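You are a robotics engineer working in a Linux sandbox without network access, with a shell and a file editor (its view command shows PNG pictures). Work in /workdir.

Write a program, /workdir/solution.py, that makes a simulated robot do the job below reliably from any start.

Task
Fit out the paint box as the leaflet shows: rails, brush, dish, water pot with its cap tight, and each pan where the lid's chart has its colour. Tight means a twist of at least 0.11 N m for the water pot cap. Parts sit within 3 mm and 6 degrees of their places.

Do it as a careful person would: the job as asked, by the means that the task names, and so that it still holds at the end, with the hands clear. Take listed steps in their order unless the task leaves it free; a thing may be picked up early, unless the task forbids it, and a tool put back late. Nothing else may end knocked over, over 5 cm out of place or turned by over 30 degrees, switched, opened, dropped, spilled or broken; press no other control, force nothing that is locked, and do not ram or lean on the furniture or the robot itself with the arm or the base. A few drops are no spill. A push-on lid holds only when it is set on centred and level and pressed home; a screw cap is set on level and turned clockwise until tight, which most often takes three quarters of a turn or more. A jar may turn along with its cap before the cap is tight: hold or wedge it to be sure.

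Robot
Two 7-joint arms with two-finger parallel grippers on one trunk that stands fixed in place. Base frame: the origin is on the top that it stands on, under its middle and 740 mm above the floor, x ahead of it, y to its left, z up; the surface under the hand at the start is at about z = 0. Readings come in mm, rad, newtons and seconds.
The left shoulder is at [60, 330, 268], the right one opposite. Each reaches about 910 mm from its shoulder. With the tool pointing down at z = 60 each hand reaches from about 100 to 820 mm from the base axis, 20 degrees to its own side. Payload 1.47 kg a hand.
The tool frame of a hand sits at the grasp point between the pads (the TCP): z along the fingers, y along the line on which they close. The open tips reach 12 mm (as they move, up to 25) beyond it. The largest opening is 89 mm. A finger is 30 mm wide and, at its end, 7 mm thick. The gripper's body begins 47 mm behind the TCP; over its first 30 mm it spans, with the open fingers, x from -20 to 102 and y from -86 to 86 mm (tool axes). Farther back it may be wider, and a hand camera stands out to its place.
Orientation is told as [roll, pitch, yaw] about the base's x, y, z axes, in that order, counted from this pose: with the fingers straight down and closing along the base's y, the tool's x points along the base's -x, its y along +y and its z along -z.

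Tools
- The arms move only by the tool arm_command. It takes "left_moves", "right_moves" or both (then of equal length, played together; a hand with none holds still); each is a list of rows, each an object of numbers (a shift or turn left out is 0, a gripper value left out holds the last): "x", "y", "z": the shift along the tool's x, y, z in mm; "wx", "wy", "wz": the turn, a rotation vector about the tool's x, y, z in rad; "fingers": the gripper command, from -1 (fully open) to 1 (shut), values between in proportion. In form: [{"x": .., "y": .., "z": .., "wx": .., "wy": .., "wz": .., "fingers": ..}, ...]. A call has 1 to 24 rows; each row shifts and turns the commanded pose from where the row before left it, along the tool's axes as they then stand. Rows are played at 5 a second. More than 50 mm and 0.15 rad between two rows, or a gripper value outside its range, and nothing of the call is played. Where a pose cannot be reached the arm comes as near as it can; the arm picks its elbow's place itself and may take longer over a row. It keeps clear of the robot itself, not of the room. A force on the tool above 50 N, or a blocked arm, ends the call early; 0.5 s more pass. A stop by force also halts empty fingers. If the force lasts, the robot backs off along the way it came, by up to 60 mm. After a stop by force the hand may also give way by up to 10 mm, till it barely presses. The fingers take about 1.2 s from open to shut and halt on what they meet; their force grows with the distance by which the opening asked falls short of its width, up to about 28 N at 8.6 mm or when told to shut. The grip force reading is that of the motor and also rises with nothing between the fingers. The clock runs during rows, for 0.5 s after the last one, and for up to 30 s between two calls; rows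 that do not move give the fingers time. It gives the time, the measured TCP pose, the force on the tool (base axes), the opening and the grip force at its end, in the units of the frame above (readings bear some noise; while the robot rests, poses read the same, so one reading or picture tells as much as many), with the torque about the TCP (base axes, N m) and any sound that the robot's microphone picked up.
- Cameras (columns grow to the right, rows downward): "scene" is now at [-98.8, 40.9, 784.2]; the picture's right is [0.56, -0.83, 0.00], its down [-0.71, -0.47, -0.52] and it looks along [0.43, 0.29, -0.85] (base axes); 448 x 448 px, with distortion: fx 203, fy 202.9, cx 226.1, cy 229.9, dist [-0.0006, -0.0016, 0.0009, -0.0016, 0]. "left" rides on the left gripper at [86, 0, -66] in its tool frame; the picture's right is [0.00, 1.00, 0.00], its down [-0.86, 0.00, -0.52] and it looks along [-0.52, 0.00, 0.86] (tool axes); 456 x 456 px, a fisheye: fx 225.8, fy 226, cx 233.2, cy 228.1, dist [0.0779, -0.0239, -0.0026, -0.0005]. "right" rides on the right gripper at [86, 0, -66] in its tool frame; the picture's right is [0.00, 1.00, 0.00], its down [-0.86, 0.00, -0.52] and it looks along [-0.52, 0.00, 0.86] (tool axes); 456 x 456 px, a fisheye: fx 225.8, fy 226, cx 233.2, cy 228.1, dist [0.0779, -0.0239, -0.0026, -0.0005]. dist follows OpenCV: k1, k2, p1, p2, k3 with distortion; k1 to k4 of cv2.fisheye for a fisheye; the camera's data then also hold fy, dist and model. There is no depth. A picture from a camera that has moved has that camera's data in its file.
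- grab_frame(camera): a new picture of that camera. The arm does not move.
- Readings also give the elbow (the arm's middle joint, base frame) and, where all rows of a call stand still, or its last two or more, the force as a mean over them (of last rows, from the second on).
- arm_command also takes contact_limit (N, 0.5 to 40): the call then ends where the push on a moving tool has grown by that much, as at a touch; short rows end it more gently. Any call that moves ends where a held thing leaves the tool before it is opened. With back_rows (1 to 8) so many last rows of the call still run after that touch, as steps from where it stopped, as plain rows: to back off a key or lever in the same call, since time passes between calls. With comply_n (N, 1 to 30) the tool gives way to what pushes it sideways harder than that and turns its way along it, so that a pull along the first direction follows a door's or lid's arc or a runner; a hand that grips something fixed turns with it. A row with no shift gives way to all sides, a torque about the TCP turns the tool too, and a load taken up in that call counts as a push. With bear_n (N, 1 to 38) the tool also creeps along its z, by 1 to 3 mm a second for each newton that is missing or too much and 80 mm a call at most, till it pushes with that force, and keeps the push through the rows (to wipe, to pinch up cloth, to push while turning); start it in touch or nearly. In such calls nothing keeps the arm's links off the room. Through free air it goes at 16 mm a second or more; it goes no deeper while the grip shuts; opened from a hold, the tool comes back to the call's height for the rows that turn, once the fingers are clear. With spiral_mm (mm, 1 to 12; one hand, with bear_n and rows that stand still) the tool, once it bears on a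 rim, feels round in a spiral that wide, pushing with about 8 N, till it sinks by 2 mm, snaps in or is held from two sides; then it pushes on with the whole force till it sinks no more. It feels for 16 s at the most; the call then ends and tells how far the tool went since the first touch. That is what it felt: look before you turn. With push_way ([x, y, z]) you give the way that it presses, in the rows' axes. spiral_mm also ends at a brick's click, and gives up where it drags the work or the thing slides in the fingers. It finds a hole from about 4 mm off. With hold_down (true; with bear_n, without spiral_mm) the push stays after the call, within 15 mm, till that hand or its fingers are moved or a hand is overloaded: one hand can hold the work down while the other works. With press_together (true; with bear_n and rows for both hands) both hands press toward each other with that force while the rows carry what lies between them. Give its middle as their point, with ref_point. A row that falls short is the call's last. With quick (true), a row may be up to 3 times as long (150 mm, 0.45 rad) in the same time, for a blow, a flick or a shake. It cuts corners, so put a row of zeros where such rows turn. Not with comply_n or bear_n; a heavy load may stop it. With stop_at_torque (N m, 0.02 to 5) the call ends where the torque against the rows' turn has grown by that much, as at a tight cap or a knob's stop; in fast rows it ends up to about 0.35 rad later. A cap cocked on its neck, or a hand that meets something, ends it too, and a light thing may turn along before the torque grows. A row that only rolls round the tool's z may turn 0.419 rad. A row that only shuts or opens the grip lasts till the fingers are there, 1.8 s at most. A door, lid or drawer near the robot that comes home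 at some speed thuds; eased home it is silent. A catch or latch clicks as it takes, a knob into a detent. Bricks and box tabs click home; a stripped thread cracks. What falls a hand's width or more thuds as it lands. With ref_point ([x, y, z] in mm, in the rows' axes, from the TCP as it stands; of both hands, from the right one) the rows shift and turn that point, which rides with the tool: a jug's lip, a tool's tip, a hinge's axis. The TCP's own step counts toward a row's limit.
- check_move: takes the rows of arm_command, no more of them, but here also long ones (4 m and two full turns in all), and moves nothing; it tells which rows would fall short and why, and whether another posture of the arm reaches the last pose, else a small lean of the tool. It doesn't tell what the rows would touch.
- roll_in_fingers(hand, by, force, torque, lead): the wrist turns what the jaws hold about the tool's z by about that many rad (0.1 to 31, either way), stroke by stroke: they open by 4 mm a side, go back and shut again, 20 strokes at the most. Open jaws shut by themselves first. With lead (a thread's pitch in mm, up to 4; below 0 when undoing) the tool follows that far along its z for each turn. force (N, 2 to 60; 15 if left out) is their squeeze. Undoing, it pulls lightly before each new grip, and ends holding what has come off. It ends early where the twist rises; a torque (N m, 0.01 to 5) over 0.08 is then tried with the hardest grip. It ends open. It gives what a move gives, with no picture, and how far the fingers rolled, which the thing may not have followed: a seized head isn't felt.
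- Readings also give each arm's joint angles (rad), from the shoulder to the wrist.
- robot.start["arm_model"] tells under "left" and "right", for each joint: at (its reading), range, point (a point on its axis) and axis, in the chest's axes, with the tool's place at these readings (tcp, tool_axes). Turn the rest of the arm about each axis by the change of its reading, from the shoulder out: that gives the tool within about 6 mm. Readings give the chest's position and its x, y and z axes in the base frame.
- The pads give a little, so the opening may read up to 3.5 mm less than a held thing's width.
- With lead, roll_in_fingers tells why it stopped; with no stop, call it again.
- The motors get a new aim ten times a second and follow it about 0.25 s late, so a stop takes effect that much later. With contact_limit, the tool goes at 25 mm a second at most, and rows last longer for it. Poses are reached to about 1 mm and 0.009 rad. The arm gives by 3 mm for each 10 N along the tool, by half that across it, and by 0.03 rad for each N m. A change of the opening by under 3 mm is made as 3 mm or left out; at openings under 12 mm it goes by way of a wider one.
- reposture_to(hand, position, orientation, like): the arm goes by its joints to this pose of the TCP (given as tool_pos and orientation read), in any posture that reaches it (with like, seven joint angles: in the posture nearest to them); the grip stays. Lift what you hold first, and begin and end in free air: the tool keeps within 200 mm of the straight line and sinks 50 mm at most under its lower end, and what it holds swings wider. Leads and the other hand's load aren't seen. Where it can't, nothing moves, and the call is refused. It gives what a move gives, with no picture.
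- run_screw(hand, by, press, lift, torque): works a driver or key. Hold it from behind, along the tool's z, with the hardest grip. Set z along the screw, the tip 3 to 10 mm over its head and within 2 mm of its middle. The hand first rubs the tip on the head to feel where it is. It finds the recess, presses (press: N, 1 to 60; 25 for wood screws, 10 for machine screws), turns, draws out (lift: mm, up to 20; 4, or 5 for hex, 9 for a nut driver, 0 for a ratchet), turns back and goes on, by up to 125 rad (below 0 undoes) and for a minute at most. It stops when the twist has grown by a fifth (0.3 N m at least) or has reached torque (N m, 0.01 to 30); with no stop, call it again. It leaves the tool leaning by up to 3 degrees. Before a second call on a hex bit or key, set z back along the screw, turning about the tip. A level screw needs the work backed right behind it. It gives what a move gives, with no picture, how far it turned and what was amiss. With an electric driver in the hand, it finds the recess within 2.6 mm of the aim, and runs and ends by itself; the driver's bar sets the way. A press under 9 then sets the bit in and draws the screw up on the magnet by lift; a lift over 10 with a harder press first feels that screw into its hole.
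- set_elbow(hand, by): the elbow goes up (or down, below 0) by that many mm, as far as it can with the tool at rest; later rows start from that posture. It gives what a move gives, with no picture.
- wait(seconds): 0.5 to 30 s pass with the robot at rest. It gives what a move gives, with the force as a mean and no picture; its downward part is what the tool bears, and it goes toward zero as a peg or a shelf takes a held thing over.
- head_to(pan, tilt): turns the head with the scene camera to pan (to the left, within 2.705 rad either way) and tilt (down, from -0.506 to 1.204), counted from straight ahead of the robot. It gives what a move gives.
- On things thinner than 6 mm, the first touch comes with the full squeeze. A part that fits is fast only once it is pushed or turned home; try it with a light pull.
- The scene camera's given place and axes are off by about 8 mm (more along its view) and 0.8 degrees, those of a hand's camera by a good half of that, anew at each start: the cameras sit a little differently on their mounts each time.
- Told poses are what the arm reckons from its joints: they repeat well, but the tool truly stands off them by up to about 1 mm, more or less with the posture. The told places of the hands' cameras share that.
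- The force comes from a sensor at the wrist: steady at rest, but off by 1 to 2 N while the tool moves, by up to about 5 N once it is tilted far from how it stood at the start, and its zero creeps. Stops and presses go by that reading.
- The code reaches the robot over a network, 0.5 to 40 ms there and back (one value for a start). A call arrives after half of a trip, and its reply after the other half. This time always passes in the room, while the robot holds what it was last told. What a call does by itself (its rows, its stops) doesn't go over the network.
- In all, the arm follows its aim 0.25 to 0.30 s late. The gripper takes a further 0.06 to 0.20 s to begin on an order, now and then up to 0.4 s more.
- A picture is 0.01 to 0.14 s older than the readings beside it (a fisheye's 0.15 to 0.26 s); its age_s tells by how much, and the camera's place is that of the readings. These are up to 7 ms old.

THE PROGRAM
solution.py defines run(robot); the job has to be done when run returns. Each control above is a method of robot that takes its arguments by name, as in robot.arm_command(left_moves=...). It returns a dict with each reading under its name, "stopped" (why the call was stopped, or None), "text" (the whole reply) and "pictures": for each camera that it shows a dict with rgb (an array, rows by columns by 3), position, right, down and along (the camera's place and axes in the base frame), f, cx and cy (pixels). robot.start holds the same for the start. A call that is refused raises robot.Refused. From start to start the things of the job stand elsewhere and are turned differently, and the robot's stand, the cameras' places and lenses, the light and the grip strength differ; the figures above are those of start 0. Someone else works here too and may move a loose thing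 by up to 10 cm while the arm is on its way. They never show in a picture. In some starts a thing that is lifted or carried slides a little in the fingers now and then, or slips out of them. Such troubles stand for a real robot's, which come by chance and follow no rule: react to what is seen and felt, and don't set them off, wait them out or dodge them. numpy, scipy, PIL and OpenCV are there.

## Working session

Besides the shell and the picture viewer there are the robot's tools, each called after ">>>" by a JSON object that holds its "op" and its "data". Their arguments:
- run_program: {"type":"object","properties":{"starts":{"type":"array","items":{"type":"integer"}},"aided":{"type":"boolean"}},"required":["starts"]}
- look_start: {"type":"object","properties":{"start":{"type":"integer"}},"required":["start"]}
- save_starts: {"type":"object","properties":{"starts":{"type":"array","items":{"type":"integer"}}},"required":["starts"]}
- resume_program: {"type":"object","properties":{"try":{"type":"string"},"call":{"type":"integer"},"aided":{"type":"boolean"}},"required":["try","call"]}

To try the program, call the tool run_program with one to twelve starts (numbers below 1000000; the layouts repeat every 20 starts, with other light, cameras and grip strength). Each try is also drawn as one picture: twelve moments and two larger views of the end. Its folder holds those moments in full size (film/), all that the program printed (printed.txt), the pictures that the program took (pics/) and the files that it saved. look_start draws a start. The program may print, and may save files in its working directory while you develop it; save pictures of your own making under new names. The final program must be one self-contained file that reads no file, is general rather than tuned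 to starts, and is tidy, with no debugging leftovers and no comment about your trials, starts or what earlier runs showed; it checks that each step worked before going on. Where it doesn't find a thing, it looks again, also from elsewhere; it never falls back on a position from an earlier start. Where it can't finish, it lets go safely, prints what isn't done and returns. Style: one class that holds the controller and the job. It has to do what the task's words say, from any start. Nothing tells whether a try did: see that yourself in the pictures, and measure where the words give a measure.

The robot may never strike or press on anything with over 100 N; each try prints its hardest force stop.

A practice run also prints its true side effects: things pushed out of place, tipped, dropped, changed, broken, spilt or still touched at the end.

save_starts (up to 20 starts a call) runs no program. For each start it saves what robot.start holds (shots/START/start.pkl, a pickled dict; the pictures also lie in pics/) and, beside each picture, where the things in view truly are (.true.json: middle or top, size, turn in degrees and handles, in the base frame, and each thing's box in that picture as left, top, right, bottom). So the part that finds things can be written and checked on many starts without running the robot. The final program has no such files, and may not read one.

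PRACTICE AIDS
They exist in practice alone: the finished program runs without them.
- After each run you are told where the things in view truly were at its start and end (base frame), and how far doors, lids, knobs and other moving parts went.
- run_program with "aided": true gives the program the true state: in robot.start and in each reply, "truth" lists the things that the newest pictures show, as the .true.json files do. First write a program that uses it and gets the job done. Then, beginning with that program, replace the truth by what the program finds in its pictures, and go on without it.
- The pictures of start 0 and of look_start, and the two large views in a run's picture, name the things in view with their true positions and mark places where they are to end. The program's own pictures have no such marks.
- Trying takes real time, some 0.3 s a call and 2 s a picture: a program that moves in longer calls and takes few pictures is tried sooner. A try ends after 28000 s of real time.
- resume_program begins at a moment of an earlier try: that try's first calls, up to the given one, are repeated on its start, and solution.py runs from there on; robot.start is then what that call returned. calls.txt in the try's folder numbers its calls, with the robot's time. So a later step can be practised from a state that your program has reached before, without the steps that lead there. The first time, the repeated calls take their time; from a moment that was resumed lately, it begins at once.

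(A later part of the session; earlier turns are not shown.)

```bash
cd /workdir/dev; wc -l p*.py; cat p4_job.py
```

```text
  209 p1_head.py
  186 p2_move.py
  240 p3_see.py
  687 p4_job.py
 1322 total

    # ---------------------------------------------------------------- finding

    def find_box(self):
        """Find the box by the chart in its lid, looking round from high up. Returns the picture that shows it."""
        floor = -TABLE_TOP if self.box is None else self.box[2, 3]
        for bearing in (0.3, -0.4, 0.9, -0.9):
            spot = SHOULDER + 240 * np.array([math.cos(bearing), math.sin(bearing)])
            self.travel(frame(*spot, 260, bearing + 1.45))
            view = self.look()
            plan = self.plan([view], floor + CHART_TOP, spot - 300, spot + 300)
            score, pose = self.candidates(plan, CHART, None, 1)[0]
            if score > 0.5:
                both = pose, pose @ frame(*2 * np.mean(SWATCHES, (0, 1)), 0, math.pi)
                trays = [self.colour_at(view, box @ frame(z=TRAY_TOP), (-100, -45, 60)) for box in both]
                self.note_box(both[np.argmin([np.inf if tray is None else tray.sum() for tray in trays])])
                return view
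        raise RuntimeError('the paint box was not found')

    def note_box(self, pose):
        """Take a new pose for the box; the board and all that lies on it go along."""
        change = np.eye(4) if self.box is None else pose @ np.linalg.inv(self.box)
        self.box, self.spots = pose, [change @ spot for spot in self.spots]
        for part in self.parts:
            part.pose = None if part.pose is None else change @ part.pose

    def see_box(self, view):
        """Keep track of the box's pose; False if this picture does not show it where it stood."""
        pose, _ = self.fit(view, self.box_outline(), self.box, (5, 5, 0, 0, 0, 0), (5, 5, 0.7, 0, 0, 0.01))
        _, support = self.fit(view, CHART.outline, pose, (0, 0, 0, 0, 0, 0))
        inks = [self.colour_at(view, pose @ frame(*at, CHART_TOP), PAN.patch) for row in SWATCHES for at in row]
        pans = [part for part in self.parts if part.shape is PAN]
        gaps = [np.linalg.norm(self.tint(ink) - self.tint(pan.colour)) for ink, pan in zip(inks, pans) if ink is not None]
        self.note('box', pose, np.median(gaps or [1]), support)
        if support < 0.6 or np.median(gaps or [1]) > 0.2:
            return False
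        x, y, _, _, _, yaw = between(self.box, pose)
        trust = 1.0 if math.hypot(x, y) > 2.5 else 0.5
        self.note_box(self.box @ frame(trust * x, trust * y, 0, trust * yaw))
        return True

    def regain_box(self):
        """Make sure of the box's pose, searching for it anew if need be."""
        for _ in range(3):
            self.centre_arm()
            self.travel(self.level(self.box @ frame(*CHART_STANDS[-1])))
            if self.see_box(self.look()):
                return
            self.see_box(self.find_box())
        raise RuntimeError('the box could not be seen')

    def study_box(self):
        """Calibrate the camera on the chart, feel how high the tray stands, then list the parts and find them."""
        self.set_fingers(FULL_OPENING)
        near = [self.find_box()] + self.look_from(CHART_STANDS)
        for _ in range(2):
            self.calibrate(near)
        floor = self.box @ frame(*RAIL_SEATS[0], FINGER_REACH)
        if self.move(frame(z=-15) @ floor, pace=4, opening=12, contact_limit=3):
            raise RuntimeError('the tray was not felt')
        self.bear(3)
        self.box[2, 3] = self.hand[2, 3] - FINGER_REACH
        self.centre_arm()
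        far = self.look_from(BOARD_STANDS)
        for _ in range(2):
            self.calibrate(near + far)
        self.white = self.white * self.shade(near[:1] + far, -45, -136, CHART_TOP, (-6, 6, 50))
        self.ground = np.max([self.shade(near[:1] + far, x, -70, BOARD_TOP, (-15, 15, 120)) for x in (-160, 160)], 0)
        self.list_parts(near)
        self.survey(far, self.parts)
        self.spots = [part.pose for part in self.parts if part.pose is not None and part.shape is not BRUSH]
        self.note('fix', self.camera_fix * [1, 1, 1, 1e3, 1e3, 1e3, 100, 1, 1, 100], self.box, self.white, self.ground)

    def shade(self, views, x, y, z, patch):
        """The colour of a patch given in the box's frame; NaN if none of the views shows it."""
        colours = [self.colour_at(view, self.box @ frame(x, y, z), patch) for view in views]
        return np.median([colour for colour in colours if colour is not None] or [[np.nan] * 3], axis=0)

    def list_parts(self, views):
        """The parts in the leaflet's order; each pan gets the colour that the chart shows for its slot."""
        def add(name, shape, colour, seat, ways, base=None):
            self.parts.append(SimpleNamespace(
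                name=name, shape=shape, colour=np.array(colour), seat=frame(*seat), ways=ways, base=base,
                pose=None, last=None, held=None, misses=[], drags=0, jams=0, seated=False, trouble='not begun'))
            return self.parts[-1]

        rails = [add(f'{row} rail', RAIL, GREY, seat, [0, 2]) for row, seat in zip(('back', 'front'), RAIL_SEATS)]
        add('brush', BRUSH, HANDLE_RED, BRUSH_SEAT, [0, 2])
        for rail, swatches in zip(rails, SWATCHES):
            for number, (x, y) in enumerate(swatches, 1):
                inks = [self.shade([view], x, y, CHART_TOP, PAN.patch)
                        / self.shade([view], x - 13.5, y, CHART_TOP, (-0.8, 0.8, 12)) for view in views]
                add(f'pan {number} of the {rail.name}', PAN, np.nanmedian(inks, axis=0),
                    (x, rail.seat[1, 3], SLOT_FLOOR), [0, 1] if number == 1 else [0, 2], rail)
        add('dish', DISH, WHITE, DISH_SEAT, [1, 0, 3, 2])
        pot = add('water pot', POT, POT_BLUE, POT_SEAT, [1, 0, 3, 2])
        add('cap', CAP, WHITE, (*POT_SEAT, CAP_TIGHT), [1, 0], pot)

    def over_box(self, pose, margin=0.0):
        spot = between(self.box, pose)[:2]
        return bool(np.all((spot > BOX_EXTENT[0] - margin) & (spot < BOX_EXTENT[1] + margin)))

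    @staticmethod
    def rests(part):
        return [BOARD_TOP, BRUSH_REST] if part.shape is BRUSH else [BOARD_TOP]

    def settled(self, part, pose):
        """The level pose of a part that lies upright on the board; None if it lies in any other way."""
        half = frame(z=part.shape.size[2] / 2)
        flat = frame(*(pose @ half)[:3, 3], heading(pose)) @ np.linalg.inv(half)
        rest = min(self.box[2, 3] + np.array(self.rests(part)), key=lambda z: abs(z - flat[2, 3]))
        slope = np.abs(pose[2, :2] * part.shape.size[:2]).max()
        if abs(flat[2, 3] - rest) > 3.5 or slope > 6.5 or pose[2, 2] < 0 or self.over_box(pose):
            return None
        flat[2, 3] = rest
        return flat

    def rate(self, view, part, pose, spread=3.0):
        """Fit a part near a pose: its pose there, and how surely it is that part (0 to 1; NaN if out of sight)."""
        shape = part.shape
        turn = 1.5 * spread / max(shape.size) if shape.turns else 0
        pose, support = self.fit(view, shape.outline, pose, (spread, spread, 0, 0, 0, turn))
        length, width = np.add(shape.size[:2], 50) / 2
        seen = self.colour_at(view, pose @ frame(z=shape.face), shape.patch)
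        around = self.colour_at(view, pose, (-length, length, width))
        if seen is None or around is None:
            return pose, np.nan
        rivals = [other.colour for other in self.parts if other.shape is shape and not other.seated]
        colours = np.array([part.colour] + rivals)
        gaps = np.linalg.norm(self.tint(colours) - self.tint(seen), axis=1) / 0.15
        if not self.over_box(pose, 20) and np.linalg.norm(self.tint(around) - self.tint(self.ground)) < 0.1:
            lightness = np.linalg.norm(seen) * self.ground.sum() / around.sum()  # the board tells the light
            gaps = np.hypot(gaps, np.log((lightness + 0.2) / (np.linalg.norm(colours, axis=1) + 0.2)) / 0.6)
        return pose, support * math.exp(gaps.min() ** 2 - 1.25 * gaps[0] ** 2)

    def relief(self, part, points, margin=0):
        """How high the things stand at these points, this part left out; a margin widens or narrows them."""
        blocks = [(self.box @ frame(x, y), size) for x, y, *size in BOX_BLOCKS]
        for other in self.parts:
            if other.base is None and other.shape is not BRUSH or other.shape is PAN and other.base.seated:
                blocks.append((self.box @ other.seat, (*other.shape.size[:2], 0)))  # its pocket
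            if other is not part and other.pose is not None:
                blocks += [(other.pose, size) for size in getattr(other.shape, 'steps', [other.shape.size])]
        to_map = frame(500, 350) @ np.linalg.inv(self.box)
        tops = np.full((600, 1000), self.box[2, 3] + TABLE_TOP, np.float32)
        for pose, size in blocks:
            corners = carried(to_map @ pose, CORNERS * size / 2)[:, :2]
            cv2.fillConvexPoly(tops, np.rint(corners).astype(np.int32), pose[2, 3] + size[2])
        tops = (cv2.dilate if margin > 0 else cv2.erode)(tops, np.ones((2 * abs(margin) + 1,) * 2))
        x, y, _ = np.moveaxis(np.rint(carried(to_map, points)).astype(int), -1, 0)
        return tops[np.clip(y, 0, 599), np.clip(x, 0, 999)]

    def unrest(self, part, spots, turns):
        """By how many mm a part would float, on any side of its middle, or be sunk into what is under it."""
        arms = (filling(part.shape, spacing=15) - [0, 0, part.shape.size[2] / 2]) @ turns.transpose(0, 2, 1)
        points = spots[:, None] + arms
        gaps = points[..., 2] - self.relief(part, points, 4)
        floating = [np.where(sign * arms[..., axis] > 1, gaps, 99).min(1) for axis in (0, 1) for sign in (-1, 1)]
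        return np.max(floating + [(self.relief(part, points, -3) - points[..., 2]).max(1)], axis=0).clip(0)

    def crowding(self, part, points):
        """A cost for each set of points that lies in or close beside anything but this part."""
        depths = [np.clip(self.relief(part, points, margin) - points[..., 2], 0, 3).max(-1) for margin in (0, 2, 5)]
        return 4 * depths[0] + 0.6 * depths[1] + 0.15 * depths[2]

    def locate(self, views, part, near):
        """Find a part that may lie any way up round a pose: try a great many poses and improve on the best.
        Returns how well it fits, and the pose."""
        shape, random = part.shape, self.random
        samples, size = surface(shape), np.array(shape.size)
        corner = np.r_[near[:2, 3] - 200, self.box[2, 3] + 15]
        upness = 0.5 if shape is BRUSH else -0.5 if shape is CAP or shape is DISH else -2  # these look alike overturned
        sharp = []
        for view in views:
            plan = self.plan([view], corner[2], corner[:2], corner[:2] + 400)
            # Tops have some gloss; sides get their light from the board.
            halves = [np.dstack([plan.runs] + [self.likeness(plan, np.add(colour, 0.08) * light)
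                                               for colour in (part.colour, WHITE)]) for light in (0.9, 0.55 * self.ground)]
            sharp.append((np.float32(view.camera[:3, 3] - corner), np.hstack(halves)))

        def scores(spots, turns, blur):
            maps = [(eye, cv2.GaussianBlur(image, (0, 0), blur)) for eye, image in sharp]
            fits = np.concatenate([self.judge(maps, samples, spots[k:k + 400] - corner, turns[k:k + 400])
                                   for k in range(0, len(spots), 400)])
            x, y, _ = carried(np.linalg.inv(self.box), spots).T
            pictured = (y < -225) | (abs(x) < 110) & (y < -85)  # the leaflet and the chart show the same colours
            fits *= np.where(pictured, 0.7, 1) * np.where(turns[:, :, 2] @ near[:3, 2] > 0.5, 1, 0.9)
            fits *= turns[:, 2, 2] > upness
            for miss in part.misses:
                fits *= np.where(np.linalg.norm(spots - miss, axis=1) < 30, 0.92, 1)
            good = fits > fits.max() / 4
            fits[good] *= 1 + 1 / (1 + (self.unrest(part, spots[good], turns[good]) / (3 + 3 * blur)) ** 2)
            return fits / 2

        count = 600000
        loose = np.array([shape is not BRUSH, 1, 1]) / np.hypot(np.roll(size, 1), np.roll(size, 2))
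        flips = Rotation.create_group('O').as_matrix()
        flips = flips[(abs(flips[:, 0, 0]) > 0.5) | (size[0] < 100)]
        flips = flips[flips[:, 2, 2] > upness]
        odds = (abs(flips[:, 2]) @ size) ** -2.0
        yaws = heading(near) + random.normal(size=count) * random.choice([0.25, 1.0], count)
        turns = (Rotation.from_rotvec(np.outer(yaws, [0, 0, 1])).as_matrix() @ random.choice(flips, count, p=odds / odds.sum())
                 @ Rotation.from_rotvec(random.normal(size=(count, 3)) * loose * 10).as_matrix())
        spots = near[:3, 3] + random.uniform(-110, 110, (count, 3))
        spots[:, 2] = self.relief(part, spots) + abs(turns[:, 2]) @ size / 2 + random.exponential(6, count) - 4
        fits = scores(spots, turns, 2.0)
        for keep, tries, rounds, reach, blur in ((2500, 15, 4, 3.0, 1.5), (400, 40, 6, 2.0, 0.8), (40, 150, 6, 0.8, 0.3)):
            order = np.argsort(-fits)
            _, unlike = np.unique(np.c_[spots // 5, np.round(turns[:, 2] * [0, 0, 1.4])][order], axis=0, return_index=True)
            best = order[np.sort(unlike)[:keep]]
            spots, turns, keep = spots[best], turns[best], len(best)
            for _ in range(rounds):
                steps = (random.normal(size=(keep, tries, 6)) * np.linspace(0, reach, tries)[:, None]).reshape(-1, 6)
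                spots = np.repeat(spots, tries, 0) + steps[:, :3]
                turns = np.repeat(turns, tries, 0) @ Rotation.from_rotvec(steps[:, 3:] * loose * 3).as_matrix()
                fits = scores(spots, turns, blur)
                best = np.arange(keep) * tries + fits.reshape(keep, tries).argmax(1)
                spots, turns, fits = spots[best], turns[best], fits[best]
        self.dbg = spots, turns, fits
        pose = frame(*spots[fits.argmax()])
        pose[:3, :3] = turns[fits.argmax()]
        return fits.max(), pose @ frame(z=-size[2] / 2)

    def survey(self, views, parts):
        """Look for parts that lie upright on the board, and note the poses of those that show."""
        corners = carried(self.box, np.array([[x, y, 0] for x in (-430, 430) for y in (-240, 120)]))[:, :2]
        plans = {}
        for part in parts:
            best = 0.18
            for z in self.box[2, 3] + part.shape.face + np.array(self.rests(part)):
                if z not in plans:
                    plans[z] = self.plan(views, z, corners.min(0), corners.max(0))
                for score, pose in self.candidates(plans[z], part.shape, part.colour, 8):
                    if score > best and self.relief(part, pose[:3, 3]) < pose[2, 3] + 2 and not self.over_box(pose):
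                        sights = [view.camera[:3, 3] - pose[:3, 3] for view in views]
                        ratings = [self.rate(view, part, pose)[1] for view, sight in zip(views, sights)
                                   if sight[2] > 0.7 * np.linalg.norm(sight)]
< truncated lines 244-402 >
...xis):
        """The cheapest grip across one axis of a part for each way that the hand may point and lean."""
        costs, risks, hands, helds = map(np.concatenate, zip(*(self.try_grips(part, axis) for _ in range(40))))
        order = np.argsort(costs)
        kinds = np.c_[hands[order, :2, 1] * 1.4, hands[order, :2, 2] * 5].round()
        return [SimpleNamespace(cost=costs[k], risk=risks[k], hand=hands[k], held=helds[k], width=part.shape.size[axis])
                for k in order[np.unique(kinds, axis=0, return_index=True)[1]]]

    def salvage(self, part):
        """Take up a part that lies askew, overturned or hemmed in, and set it down on the open board."""
        grips = [grip for axis in range(3) if part.shape.size[axis] < 70 for grip in self.grips_across(part, axis)
                 if grip.risk < 3 + part.drags / 2]
        grips.sort(key=lambda grip: grip.cost + len(part.misses) * self.random.random())
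        grip = next((grip for grip in grips[:40] if self.reaches(grip.hand, grip.width + 7)), None)
        if grip is None or len(part.misses) > part.drags:
            self.drag(part)
            return
        self.note('salvage', grip.risk, grip.hand, grip.held)
        side = grip.hand[:3, 1]
        back = np.cross(np.cross(side, [0, 0, 1]), side)  # the way up that stays between the fingers
        above = frame(*25 * back) @ grip.hand
        self.travel(self.level(above), grip.width + 7)
        self.move(self.over(above), rest=1)
        if not self.move(above, grip.hand, pace=4, contact_limit=3):
            self.move(frame(*back) @ self.hand)
        part.held = np.linalg.inv(self.hand) @ grip.hand @ grip.held
        if apart(grip.hand, self.hand) < 6:
            self.set_fingers(grip.width - SQUEEZE)
        if self.holds(part) and self.move(above, pace=5, contact_limit=6):
            self.set_aside(part)
        else:
            self.note('MISSED')
            part.misses.append((part.pose @ frame(z=part.shape.size[2] / 2))[:3, 3])
            self.let_go(part, 7)

    def drag(self, part):
        """Draw a part that no grip can take a little way toward open ground, under the shut fingertips."""
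        body = carried(part.pose, filling(part.shape))
        around, middle = np.vstack([body + 10 * corner for corner in CORNERS] + [body] * 4), body.mean(0)
        steps = np.vstack([circle(length, 0, STEP)[::3, :3] for length in (8, 16, 24)])
        costs = np.clip(self.relief(part, around + steps[:, None]) - around[:, 2], 0, 5).mean(1)
        costs -= np.minimum(np.linalg.norm((middle + steps)[:, :2] - SHOULDER, axis=1), SWING_RADIUS) / 200
        step = steps[np.argmin(costs + 0.1 * part.drags * self.random.random(len(steps)))]
        side = part.pose[:3, np.abs(part.pose[2, :2]).argmin()]
        hands = [frame(*middle, math.atan2(side[1], side[0]) + turn * QUARTER, pitch=pitch) @ frame(z=FINGER_REACH)
                 for pitch in (0, -0.3, 0.3) for turn in range(4)]
        hand = next((hand for hand in hands if self.reaches(hand, 0)), None)
        if hand is None:
            raise RuntimeError('out of reach')
        self.travel(self.level(hand))
        self.move(self.over(hand), rest=1)
        if self.move(frame(z=-8) @ hand, pace=3, contact_limit=2):
            part.misses.append(middle)
        else:
            for _ in range(4):
                pull = frame(*(hand - self.hand)[:2, 3] + step[:2])
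                if self.move(pull @ self.hand, pace=2, bear_n=2, contact_limit=6):
                    break
        self.note('dragged', hand, step, self.hand)
        self.lose(part, self.hand)
        part.drags += 1
        self.lift()

    def set_aside(self, part):
        """Put a held part down on a free spot of the board, as near to upright as the hand can lean."""
        pose = None
        for _ in range(3):
            self.lift()
            if not self.holds(part):
                break
            goal = self.free_spot(part)
            if not self.carry(part, goal):
                return
            self.move(self.over(goal), rest=1)
            self.move(frame(z=-20) @ goal, pace=4, contact_limit=2.5)
            if self.hand[2, 3] < goal[2, 3] + 8:
                pose = self.settled(part, self.hand @ part.held)
                self.swivel(part)
                break
            self.spots = [spot for spot in self.spots if apart(spot, goal @ part.held) > 40]  # it is taken
        self.note('aside', self.hand, self.hand @ part.held)
        self.let_go(part, 6)
        part.pose = pose

    @staticmethod
    def stroke(part, hand):
        """How far a held part is drawn along as it is set down: only a cap that would drop back on its top needs that."""
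        topples = part.shape is CAP and (hand @ part.held)[2, 2] < math.cos(TOPPLING)
        return topples * 50 * hand[:3, 2] * [1, 1, 0]

    def swivel(self, part):
        """Draw a part along on its rim, if it needs that, so that it swivels upright in a slack grip."""
        stroke = self.stroke(part, self.hand)
        if stroke.any():
            stroke[2] = self.box[2, 3] + BOARD_TOP + 0.5 - carried(self.hand, gripper(self.opening))[:, 2].min()
            self.set_fingers(part.shape.size[0] - 3.7)
            self.move(frame(*stroke) @ self.hand, pace=2, contact_limit=12)

    def free_spot(self, part):
        """The pose of the hand that sets a held part down where there is most room."""
        board, options = self.box[2, 3] + BOARD_TOP, []
        for turn in range(4):
            hand = frame(yaw=heading(self.box) + turn * QUARTER, pitch=self.righting(part.held))
            body, fingers = carried(hand @ part.held, filling(part.shape)), carried(hand, gripper(self.opening + 6))
            fingers = np.vstack([fingers + share * self.stroke(part, hand) for share in (0, 0.5, 1)])
            around = np.vstack([body + 18 * corner for corner in CORNERS] + [body])
            around[:, 2] = min(body[:, 2].min(), fingers[:, 2].min())
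            for doubt, spot in [(0, spot) for spot in self.spots] + [(2, self.hand)]:
                place = frame(*np.r_[spot[:2, 3], board] - around.mean(0))
                cost = doubt + self.crowding(part, carried(place, body)) + self.crowding(part, carried(place, fingers))
                cost += self.crowding(part, carried(place, around)) / 5 + abs(between(self.box, spot)[1] + 100) / 100
                cost += abs(self.wound(place @ hand) - self.wound(self.hand)) / 10 + apart(self.hand, spot) / 1000
                options.append((cost, place @ hand))
        options.sort(key=lambda option: option[0])
        below = self.level(self.hand, BOARD_TOP + part.shape.grip)
        return next((goal for _, goal in options if self.reaches(goal)), below)

    def carry(self, part, goal):
        """Carry a part till it is over a goal; False if it slipped out on the way."""
        way = self.route(self.hand, self.level(goal))
        self.move(*way, rest=2)
        if self.holds(part):
            return True
        reached = np.argmin([apart(self.hand, pose) for pose in way])
        dropped = way[max(reached - 2, 0)] @ part.held  # the hand stops late
        self.note('LOST', dropped)
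        self.let_go(part)
        self.lose(part, dropped)
        return False

    def feel_in(self, goal, part):
        """Lower the hand to a goal; where the part lands on the edge of its seat, circle lightly till it sinks."""
        depth = part.shape.depth
        self.move(frame(z=depth + 8) @ goal, pace=12, rest=1)
        self.move(frame(z=depth + 5) @ goal, frame(z=-1.5) @ goal, pace=2.5, contact_limit=3)
        self.bear(4)
        radii = np.sqrt(np.arange(1, 121) * 0.1)
        circling = [frame(r * math.cos(r * 9), r * math.sin(r * 9)) @ goal @ frame(yaw=0.008 * math.sin(index))
                    for index, r in enumerate(radii)]
        blocked = 0
        for first in range(0, len(circling), 12):
            above = self.hand[2, 3] - goal[2, 3]
            if above < 0.55 * depth or above > depth + 3 or blocked == 3 or not self.holds(part):
                break
            poses = [frame(z=above) @ pose for pose in circling[first:first + 12]]
            blocked = 0 if self.move(*poses, pace=1.0, bear_n=4, contact_limit=5) else blocked + 1
            if blocked:
                self.bear(4)
        if self.hand[2, 3] < goal[2, 3] + depth:
            self.bear(7)
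        self.note('felt', between(goal, self.hand))
        return -3.5 < self.hand[2, 3] - goal[2, 3] < 0.55 * depth

    def put(self, part, shown):
        """Carry a part to its seat and set it in; False if it slid on the way or was not felt to sink home."""
        seat = part.seat @ frame(z=CAP_LOOSE - CAP_TIGHT if part.shape is CAP else 0)
        for just_found in (False, True):
            if not self.carry(part, self.box @ seat @ np.linalg.inv(part.held)):
                return False
            view = self.look()
            # Where the chart is out of sight, the seated parts tell that the box has not moved.
            if self.see_box(view) or just_found or sum(self.sits(view, other) for other in self.parts if other.seated) > 2:
                break
            self.regain_box()
        slid, support = self.see_held(view, part)
        if slid > 2 or support < 0.55 * shown:
            self.note('SLID')
            return False
        aim = frame(*self.random.normal(0, 0.8 * (part.jams > 1), 2)) @ self.box @ seat
        sunk = self.feel_in(aim @ np.linalg.inv(part.held), part) and self.holds(part)
        part.jams += not sunk
        return sunk

    def screw_cap(self):
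        """Turn the cap, which is held on the neck, until it is tight; a cap that binds too soon is backed off."""
        turned, tight = 22 * 0.13, not self.play([{'wz': 0.13}] * 22, bear_n=5, stop_at_torque=0.15)
        for _ in range(3):
            if not tight:
                self.reading = self.robot.roll_in_fingers(hand='left', by=9, torque=CAP_TWIST, lead=THREAD_LEAD)
                turned += self.reading['fingers rolled']
                tight = 'rose to the torque' in self.reading['text']
        self.note('screwed', turned, tight)
        if tight and turned < 3 * QUARTER:
            self.reading = self.robot.roll_in_fingers(hand='left', by=-turned - 0.5)
            return False
        return tight

    def sits(self, view, part):
        """Whether a picture shows the part in its seat."""
        seat = self.box @ part.seat
        pose, sureness = self.rate(view, part, seat, 4)
        self.note('sits', between(seat, pose), sureness, part.name)
        return sureness > 0.3 and apart(seat, pose) < 2.4 and abs(between(seat, pose)[5]) < 0.08

    def check_seat(self, part):
        """Look at a part's seat from close by, from up to three places; True if it shows the part in place."""
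        for step in (frame(), frame(35, 0, 10), frame(0, 25, 10)):
            self.move(self.hand @ step, rest=1)
            view = self.look()
            self.see_box(view)
            if self.sits(view, part):
                return True
        return False

    def install(self, part):
        """Bring a part to its seat, starting afresh whenever a step does not work out."""
        self.note('=====', part.name, part.pose, part.colour)
        for attempt in range(16):
            if attempt and self.reading['clock'] > PATIENCE:
                break
            if part.base is not None and part.jams > 1:
                self.inspect()
            if part.base is not None and not part.base.seated:
                raise RuntimeError(f'the {part.base.name} is not in')
            if self.cap_tight and (part.shape is POT or part.shape is CAP):
                raise RuntimeError('the cap is tight, but the pot is not seen to sit right')
            if part.pose is None:
                self.find(part)
            self.centre_arm()
            grip = self.choose_grip(part)
            if grip is None:
                self.salvage(part)
                continue
            shown = self.approach(part, grip) and self.pick(part, grip)
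            if shown and self.put(part, shown):
                if part.shape is CAP:
                    self.cap_tight = self.screw_cap()
                self.let_go(part)
                if (part.shape is not CAP or self.cap_tight) and self.check_seat(part):
                    part.seated, part.pose = True, self.box @ part.seat
                    return
            elif part.held is not None:
                self.set_aside(part)
        raise RuntimeError('it would not go in')

    def inspect(self):
        """Look over the box for anything that has left its seat again. What carries a seated part is seated too."""
        self.regain_box()
        views = self.look_from(TRAY_STANDS)
        for view in views:
            self.see_box(view)
        for part in self.parts[::-1]:
            laden = any(other.base is part and other.seated for other in self.parts)
            if part.seated and not laden and not any(self.sits(view, part) for view in views):
                self.travel(self.level(part.pose @ self.grip_pose(part.shape, part.ways[0])))
                if not self.check_seat(part):
                    part.seated, part.trouble = False, 'it has left its place'
                    self.lose(part, part.pose)

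    def fit_out(self):
        """Install the parts in the leaflet's order, and go over those that need it again."""
        for _ in range(3):
            for part in self.parts:
                try:
                    if not part.seated:
                        self.install(part)
                except self.troubles as trouble:
                    part.trouble = str(trouble)
                    self.note('TROUBLE', trouble)
                    if part.held is not None:
                        self.set_aside(part)
            self.inspect()
            if all(part.seated for part in self.parts) or self.reading['clock'] > PATIENCE:
                return

    def withdraw(self):
        """Set down whatever is still held, and take the hand clear."""
        for part in self.parts:
            if part.held is not None:
                self.move(frame(z=-TRAVEL) @ self.hand, pace=4, contact_limit=2.5)
                self.let_go(part)
        self.lift()
        self.move(self.level(self.hand, 200), opening=FULL_OPENING)

    def run(self):
        try:
            self.get_ready()
            self.study_box()
            self.fit_out()
        except self.troubles as trouble:
            print(f'Stopped: {trouble}.')
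        if self.box is not None:
            self.withdraw()
        missing = [f'{part.name} ({part.trouble})' for part in self.parts if not part.seated]
        if missing or not self.parts:
            print('Not done:', ', '.join(missing) or 'all of the job')
        else:
            print('The paint box is fitted out and the cap is tight.')


def run(robot):
    PaintBoxJob(robot).run()
```

```bash
cd /workdir/dev; cat final.sh mk.sh; cat x_drop2.py; cat ed.py; cat ev.sh evs.sh cl.sh; ls /workdir /workdir/tries 2>/dev/null | tail -40
```

```text
#!/bin/bash
cd /workdir/dev; cat p[0-9]_*.py | grep -v -E '^\s*self\.(note\(|dbg )' > ../solution.py; python3 -m py_compile ../solution.py; wc ../solution.py
#!/bin/bash
cd /workdir/dev; cat p[0-9]_*.py wrap.py $@ > ../solution.py; python3 -m py_compile ../solution.py


PATIENCE, LIMIT = 5000.0, 2700
DROPS = {'front rail': 1, 'brush': 2, 'water pot': 1}


class Dropper(Dev):
    left, armed, rnd = dict(DROPS), False, np.random.default_rng()

    def put(self, part, shown):
        self.armed = self.left.get(part.name, 0) > 0
        return super().put(part, shown)

    def carry(self, part, goal):
        if not self.armed:
            return super().carry(part, goal)
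        self.armed = False
        self.left[part.name] -= 1
        way = self.route(self.hand, self.level(goal))
        rows = self.rows(self.hand, way, 45) + [{}] * 3
        k = max(self.rnd.integers(0, len(rows) - 4, 2))
        rows[k] = dict(rows[k], fingers=1 - 2 * (self.opening + 20) / FULL_OPENING)
        self.play(rows[:k + 4])
        reached = np.argmin([apart(self.hand, pose) for pose in way])
        dropped = way[max(reached - 2, 0)] @ part.held
        self.note('DROP', dropped)
        self.let_go(part)
        self.lose(part, dropped)
        return False


def run(robot):
    j = Dropper(robot)
    j.rnd = np.random.default_rng(int(np.sum(robot.start['pictures']['left']['rgb'])))
    for k in j.rnd.choice(10, 4, replace=False):
        j.left['pan %d of the %s rail' % (k % 5 + 1, ('back', 'front')[k // 5])] = 1
    j.run()
import re
def sub(f,a,b,n=1):
    s=open(f).read(); assert s.count(a)>=1,(f,a); assert n!=1 or s.count(a)==1,(f,a,s.count(a)); open(f,'w').write(s.replace(a,b))
def meth(f,name,new):
    """replace a method (with decorators); new='' deletes"""
    s=open(f).read()
    m=re.search(r'(?:    @\w+\n)*    def %s\(.*?(?=\n    @|\n    def |\n    # ---|\n\ndef |\Z)'%name,s,re.S); assert m,name
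    new=new.strip('\n')+'\n' if new else ''
    open(f,'w').write(s[:m.start()]+new+s[m.end()+(0 if new else 1):])
#!/bin/bash
# only the unusual events of runs, and the range of the usual figures
python3 - "$@" <<'PY'
import sys,re,glob,numpy as np
for pat in sys.argv[1:]:
  for d in sorted(glob.glob(f'/workdir/runs/{pat}*')):
    segs=[['start',[],[]]]; n=0; H=[];B=[];S=[];Z=[];G=[];FS=[]; fmax=(0,0)
    for l in open(d+'/log.txt'):
        l=l.rstrip(); m=re.match(r'  #(\d+)',l); w=l.split()
        short=re.sub(r'<([^>]*)>',lambda m:'<'+re.sub(r'(\d)\.\d',r'\1',m[1]).replace('tilt ','t')+'>',l)
        if m:
            n=m[1]; f=re.search(r'F\[(.*?)\]',l)
            if f: fmax=max(fmax,(round(float(np.linalg.norm([float(a) for a in f[1].split()]))),int(n)))
            if ' check ' not in l and re.search('REFUSED|left the tool|sound|heard|blocked|passed its limit|short',l): segs[-1][1].append('{#%s %s}'%(n,l.split(']')[-1][:75])); segs[-1][2].append('odd')
            continue
        if w[0] in('cand','fix'): continue
        if w[0]=='=====': segs.append(['#%s %s'%(n,re.split(r' <| \[',l[6:])[0].replace(' of the','').replace(' rail','R')),[],[]]); continue
        t,k=segs[-1][1:]
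        if w[0]=='box':
            B.append(float(w[-1]))
            if B[-1]<.6: t.append('BOX'+w[-1])
            continue
        if w[0]=='sits' and t and t[-1].startswith('BOX'): continue
        if w[0]=='sits' and 'sits' in k and segs[-1][0].endswith('cap') and len(k)>5: FS.append((float(w[8]),np.hypot(float(w[1][1:]),float(w[2])))); continue
        k.append(w[0])
        if w[0]=='hover': t.append('h'+w[-2]); H.append(float(w[-2]))
        elif w[0]=='held': t.append('g%s/%s'%(w[-2][:-1],w[-1])); G.append(float(w[-1]))
        elif w[0]=='felt': t.append('f%s,%s,%s)'%tuple(w[1:4])); Z.append(float(w[3]))
        elif w[0]=='sits': t.append('s%s,%s)%s'%(w[1],w[2],w[8])); S.append((float(w[8]),np.hypot(float(w[1][1:]),float(w[2]))))
        elif w[0]=='screwed': t.append(l); k.pop(); sc=w[1]
        else: t.append('#%s %s'%(n,short[:80]))
    S=np.array(S or [[0,0]]); FS=np.array(FS or [[0,0]])
    print('##',d.split('/')[-1],n,'calls; F',fmax,'hover>%.2f held>%.2f felt<%.1f sits>%.2f,<%.1f final(%d)>%.2f,<%.1f'%(min([h for h in H if h>.45] or [0]),min(G or [0]),max(Z or [0]),np.nanmin(S[:,0]),S[:,1].max(),len(FS),np.nanmin(FS[:,0]),FS[:,1].max()))
    for name,t,k in segs:
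        if ' '.join(k) not in ('hover held held felt sits','hover hover held held felt sits',''): print('  ',name+':',*t)
PY
#!/bin/bash
./ev.sh "$@" | sed -E 's/ [hg]-?[0-9.]+(\/[0-9.]+)?//g; s/ #[0-9]+ aside <[^>]*> <[^>]*>/ A/g; s/\{#[0-9]+  stopped in row [0-9]+ \(left hand\): the held thing left the tool; the commanded \}//g; s/#[0-9]+ (located|salvage|DROP|dragged)/\1/g; s/(salvage [0-9.]+) <[^>]*> <[^>]*>/\1/g; s/located/L/g; s/DROP <[^>]*>/DROP/g; s/dragged <[^>]*> \[[^]]*\] <[^>]*>/drag/g; s/( s\([^)]*\)[0-9.nan]+){2,}/ S../g; s/f\([^,]*,[^,]*,([^)]*)\)/f\1/g; s/ s\([^)]*\)/ s/g' | cut -c1-700
#!/bin/bash
# calls of a run: run from to [from to ...]
python3 - "$@" <<'PY'
import sys,re
R=[int(a) for a in sys.argv[2:]]; n=0
for l in open(f'/workdir/runs/{sys.argv[1]}/log.txt'):
    m=re.match(r'  #(\d+)',l); n=int(m[1]) if m else n
    if any(a<=n<=b for a,b in zip(R[::2],R[1::2])):
        l=re.sub(r' q\[.*?\]| T\[.*?\]|left_moves|, real \d+|\(left hand\)','',l.strip()); l=re.sub(r'^(#\d+) [\d.]+ ',r'\1',l); l=re.sub(r'(\.\d)0\b',r'\1',l).replace('contact_limit','cl').replace('stopped in ','')
        print(l[:170])
PY
/workdir:
__pycache__
dev
pics
runs
shots
solution.py
start0
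```

```bash
cd /workdir/dev; sed -n 225,405p p4_job.py
```

```text
        """Look for parts that lie upright on the board, and note the poses of those that show."""
        corners = carried(self.box, np.array([[x, y, 0] for x in (-430, 430) for y in (-240, 120)]))[:, :2]
        plans = {}
        for part in parts:
            best = 0.18
            for z in self.box[2, 3] + part.shape.face + np.array(self.rests(part)):
                if z not in plans:
                    plans[z] = self.plan(views, z, corners.min(0), corners.max(0))
                for score, pose in self.candidates(plans[z], part.shape, part.colour, 8):
                    if score > best and self.relief(part, pose[:3, 3]) < pose[2, 3] + 2 and not self.over_box(pose):
                        sights = [view.camera[:3, 3] - pose[:3, 3] for view in views]
                        ratings = [self.rate(view, part, pose)[1] for view, sight in zip(views, sights)
                                   if sight[2] > 0.7 * np.linalg.norm(sight)]
                        merit = score * np.mean([rating for rating in ratings if rating > 0] or [0])
                        self.note('   cand', part.name, score, pose, merit / score) if merit > .12 else None
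                        if merit > best:
                            best, part.pose = merit, pose

    def find(self, part):
        """Look for a part closely where it was last, then all over the board, then closely everywhere."""
        self.regain_box()
        best, pose = 0.15, None
        near = self.box if part.last is None else part.last
        places = [self.box @ frame(x, y) for x in range(-320, 321, 160) for y in (10, -140)]
        for place in [near] + sorted(places, key=lambda place: apart(near, place)):
            score, found = self.locate(self.look_round(place), part, place)
            self.note('located', score, found)
            if score > best:
                best, pose = score, found
            expected = best > 0.2 and not part.misses and not part.drags and math.dist(pose[:2, 3], near[:2, 3]) < 40
            if best > 0.3 or expected or self.reading['clock'] > PATIENCE:
                break
            if place is near:
                self.survey(self.look_from(BOARD_STANDS), [part])
                if part.pose is not None:
                    return
        if pose is None:
            raise RuntimeError('not found')
        part.pose = pose

    # ---------------------------------------------------------------- handling

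    @staticmethod
    def grip_pose(shape, way):
        """The hand's pose in the frame of a part that it holds, so many quarter turns round."""
        return frame(5.0 if shape is BRUSH else 0.0, 0, shape.grip, way * QUARTER)

    @staticmethod
    def width(shape, grip):
        """How wide a part is between the fingers, for a pose of the hand in the part's frame."""
        return shape.size[np.abs(grip[:3, 1]).argmax()]

    @staticmethod
    def lose(part, pose):
        part.pose, part.last = None, pose

    def choose_grip(self, part):
        """A grip with which a part can go straight from the board to its seat; None if it lies too awkwardly."""
        shape, seat, flat = part.shape, self.box @ part.seat, self.settled(part, part.pose)
        if flat is None:
            return None
        if not shape.turns:
            flat = frame(*flat[:3, 3], heading(seat))
        alike = [flat @ frame(yaw=turn * QUARTER) for turn in range(0, 4, shape.turns or 1)]
        for way in part.ways:
            grip = self.grip_pose(shape, way)
            fingers = gripper(self.width(shape, grip) + 9)
            if self.reaches(seat @ grip) or self.reaches(seat @ grip, self.width(shape, grip) + 4):
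                for pose in sorted(alike, key=lambda pose: abs(between(pose, seat)[5])):
                    if self.crowding(part, carried(pose @ grip, fingers)) < 2 and self.reaches(pose @ grip):
                        part.pose = pose
                        return grip
        return None

    def overturned(self, view, part):
        """Whether the cap or the dish lies upside down, which only their mouths tell."""
        if part.shape is CAP:
            return self.fit(view, CAP_MOUTH, part.pose, (1, 1, 0, 0, 0, 0))[1] > 0.7
        return part.shape is DISH and self.fit(view, DISH_MOUTH, part.pose, (0, 0, 0, 0, 0, 0))[1] < 0.3

    def approach(self, part, grip):
        """Hover over a part; True once it is seen to lie still and upright under the hand."""
        for _ in range(3):
            expected = part.pose
            self.travel(self.level(expected @ grip), self.width(part.shape, grip) + 9)
            view = self.look()
            part.pose, sureness = self.rate(view, part, expected, 4)
            self.note('hover', part.pose, sureness, round(heading(grip) / QUARTER))
            if sureness > 0.22 and self.overturned(view, part):
                self.note('OVERTURNED')
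                part.pose = part.pose @ frame(z=part.shape.size[2], roll=math.pi)
                return False
            if not sureness > 0.45:
                break
            if apart(expected, part.pose) < 3:
                return True
        self.lose(part, expected)
        return False

    def holds(self, part):
        gone = 'left the tool' in (self.reading['stopped'] or '')
        return not gone and abs(self.opening - self.width(part.shape, np.linalg.inv(part.held))) < 3.5

    def see_held(self, view, part):
        """Note where a part sits along the fingers. Returns how far off that is from where it was thought to sit,
        and the share of its outline that shows there."""
        outline = placed(part.shape.outline, frame(yaw=heading(part.held)))
        expected = self.hand @ frame(*part.held[:3, 3])
        pose, support = self.fit(view, outline, expected, (12, 0, 0, 0, 0, 0), (0, 1, 0.3, 0, 0.003, 0.01))
        along = between(expected, pose)[0]
        part.held = frame(along) @ part.held
        self.note('held', part.held, along, support)
        return abs(along), support

    def let_go(self, part, play=3.6):
        """Open just enough to clear the part, and lift the hand."""
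        self.lose(part, self.hand @ part.held)
        part.held = None
        self.set_fingers(self.opening + play)
        self.lift()

    def pick(self, part, grip):
        """Take the part that lies under the hand. Returns how well it shows between the fingers; 0 if it was missed."""
        goal = part.pose @ grip
        self.move(frame(z=24) @ goal, pace=15)
        self.move(goal, pace=5, contact_limit=4)
        along, _, below = between(self.hand, part.pose)[:3]
        part.held = frame(along, 0, below, -heading(grip))  # the fingers centre and square it
        if self.hand[2, 3] < goal[2, 3] + 2:
            self.set_fingers(self.width(part.shape, grip) - SQUEEZE)
            off, support = self.see_held(self.look(), part)
            if self.holds(part) and off < 6:
                self.lift()
                if self.holds(part):
                    return max(support, 0.1)
        self.note('MISSED')
        self.let_go(part)
        return 0.0

    @staticmethod
    def righting(held):
        """The pitch of the hand that brings a held part nearest to upright."""
        return np.clip(wrapped(-np.arctan2(held[..., 0, 2], held[..., 2, 2]) - np.mean(LEANS)) + np.mean(LEANS), *LEANS)

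    def try_grips(self, part, axis, count=500):
        """Random grips across one axis of a part that lies anyhow: their costs, their risks, the poses of the hand and
        those of the part in it. A safe grip has much of the part between the pads and keeps clear of other things;
        a cheap one also lets the hand set the part down upright."""
        random, size = self.random, part.shape.size
        middles = part.pose @ frame(z=size[2] / 2, yaw=random.uniform(0, 0 if part.shape.turns else math.pi, count))
        across = middles[:, :3, axis].T * random.choice([-1, 1], count)
        skew, pitch = random.normal(0, 0.14, count), random.uniform(-0.45, 0.8, count)
        aside, depth = random.uniform(-1, 1, count) * max(20, size[0] / 4), random.uniform(-12, 12, count)
        hands = frame(*middles[:, :3, 3].T, np.arctan2(-across[0], across[1]), np.arcsin(across[2] * 0.9999) + skew, pitch)
        hands = hands @ frame(aside, 0, FINGER_REACH - depth)
        helds = np.linalg.inv(hands) @ middles @ frame(z=-size[2] / 2)
        body, fingers = carried(helds, filling(part.shape, part.shape.face)), gripper(size[axis] + 7)
        gripped = np.clip((15 - abs(body[..., 0])) / 3, 0, 1) * np.clip((body[..., 2] + tip_reach(size[axis])) / 3, 0, 1)
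        sides = [np.maximum(sign * body[..., 1], 0) ** 2 + 1e-6 for sign in (-1, 1)]
        area = np.min([np.average(gripped, 1, side) for side in sides], axis=0) * np.prod(size) / size[axis]
        swept = carried(hands, np.vstack([fingers, gripper(size[axis])[:20]])) - [0, 0, 1]
        risks = 120 / (area + 1) + self.crowding(part, swept) + (skew / 0.25) ** 2 + (hands[:, 2, 1] / 0.6) ** 4
        leant = frame(pitch=self.righting(helds))
        fall = carried(leant, body)[..., 2].min(1) - carried(leant, fingers)[..., 2].min(1)
        tilts = np.arccos((leant @ helds)[:, 2, 2] * 0.995)
        costs = (risks + 4 * tilts + np.maximum(fall + 2, 0) / 10 + (aside / 60) ** 2
                 + 0.5 * (1 - leant[:, 2, 2]) + 1.5 * (1 - hands[:, 2, 2]) + 50 * ~self.has_room(hands))
        if part.shape is CAP:
            costs += (tilts > TOPPLING) * np.maximum(fall + 9, 0)  # it needs room to swivel
        return costs, risks, hands, helds

    def grips_across(self, part, axis):
        """The cheapest grip across one axis of a part for each way that the hand may point and lean."""
        costs, risks, hands, helds = map(np.concatenate, zip(*(self.try_grips(part, axis) for _ in range(40))))
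        order = np.argsort(costs)
        kinds = np.c_[hands[order, :2, 1] * 1.4, hands[order, :2, 2] * 5].round()
        return [SimpleNamespace(cost=costs[k], risk=risks[k], hand=hands[k], held=helds[k], width=part.shape.size[axis])
                for k in order[np.unique(kinds, axis=0, return_index=True)[1]]]

    def salvage(self, part):
        """Take up a part that lies askew, overturned or hemmed in, and set it down on the open board."""
```

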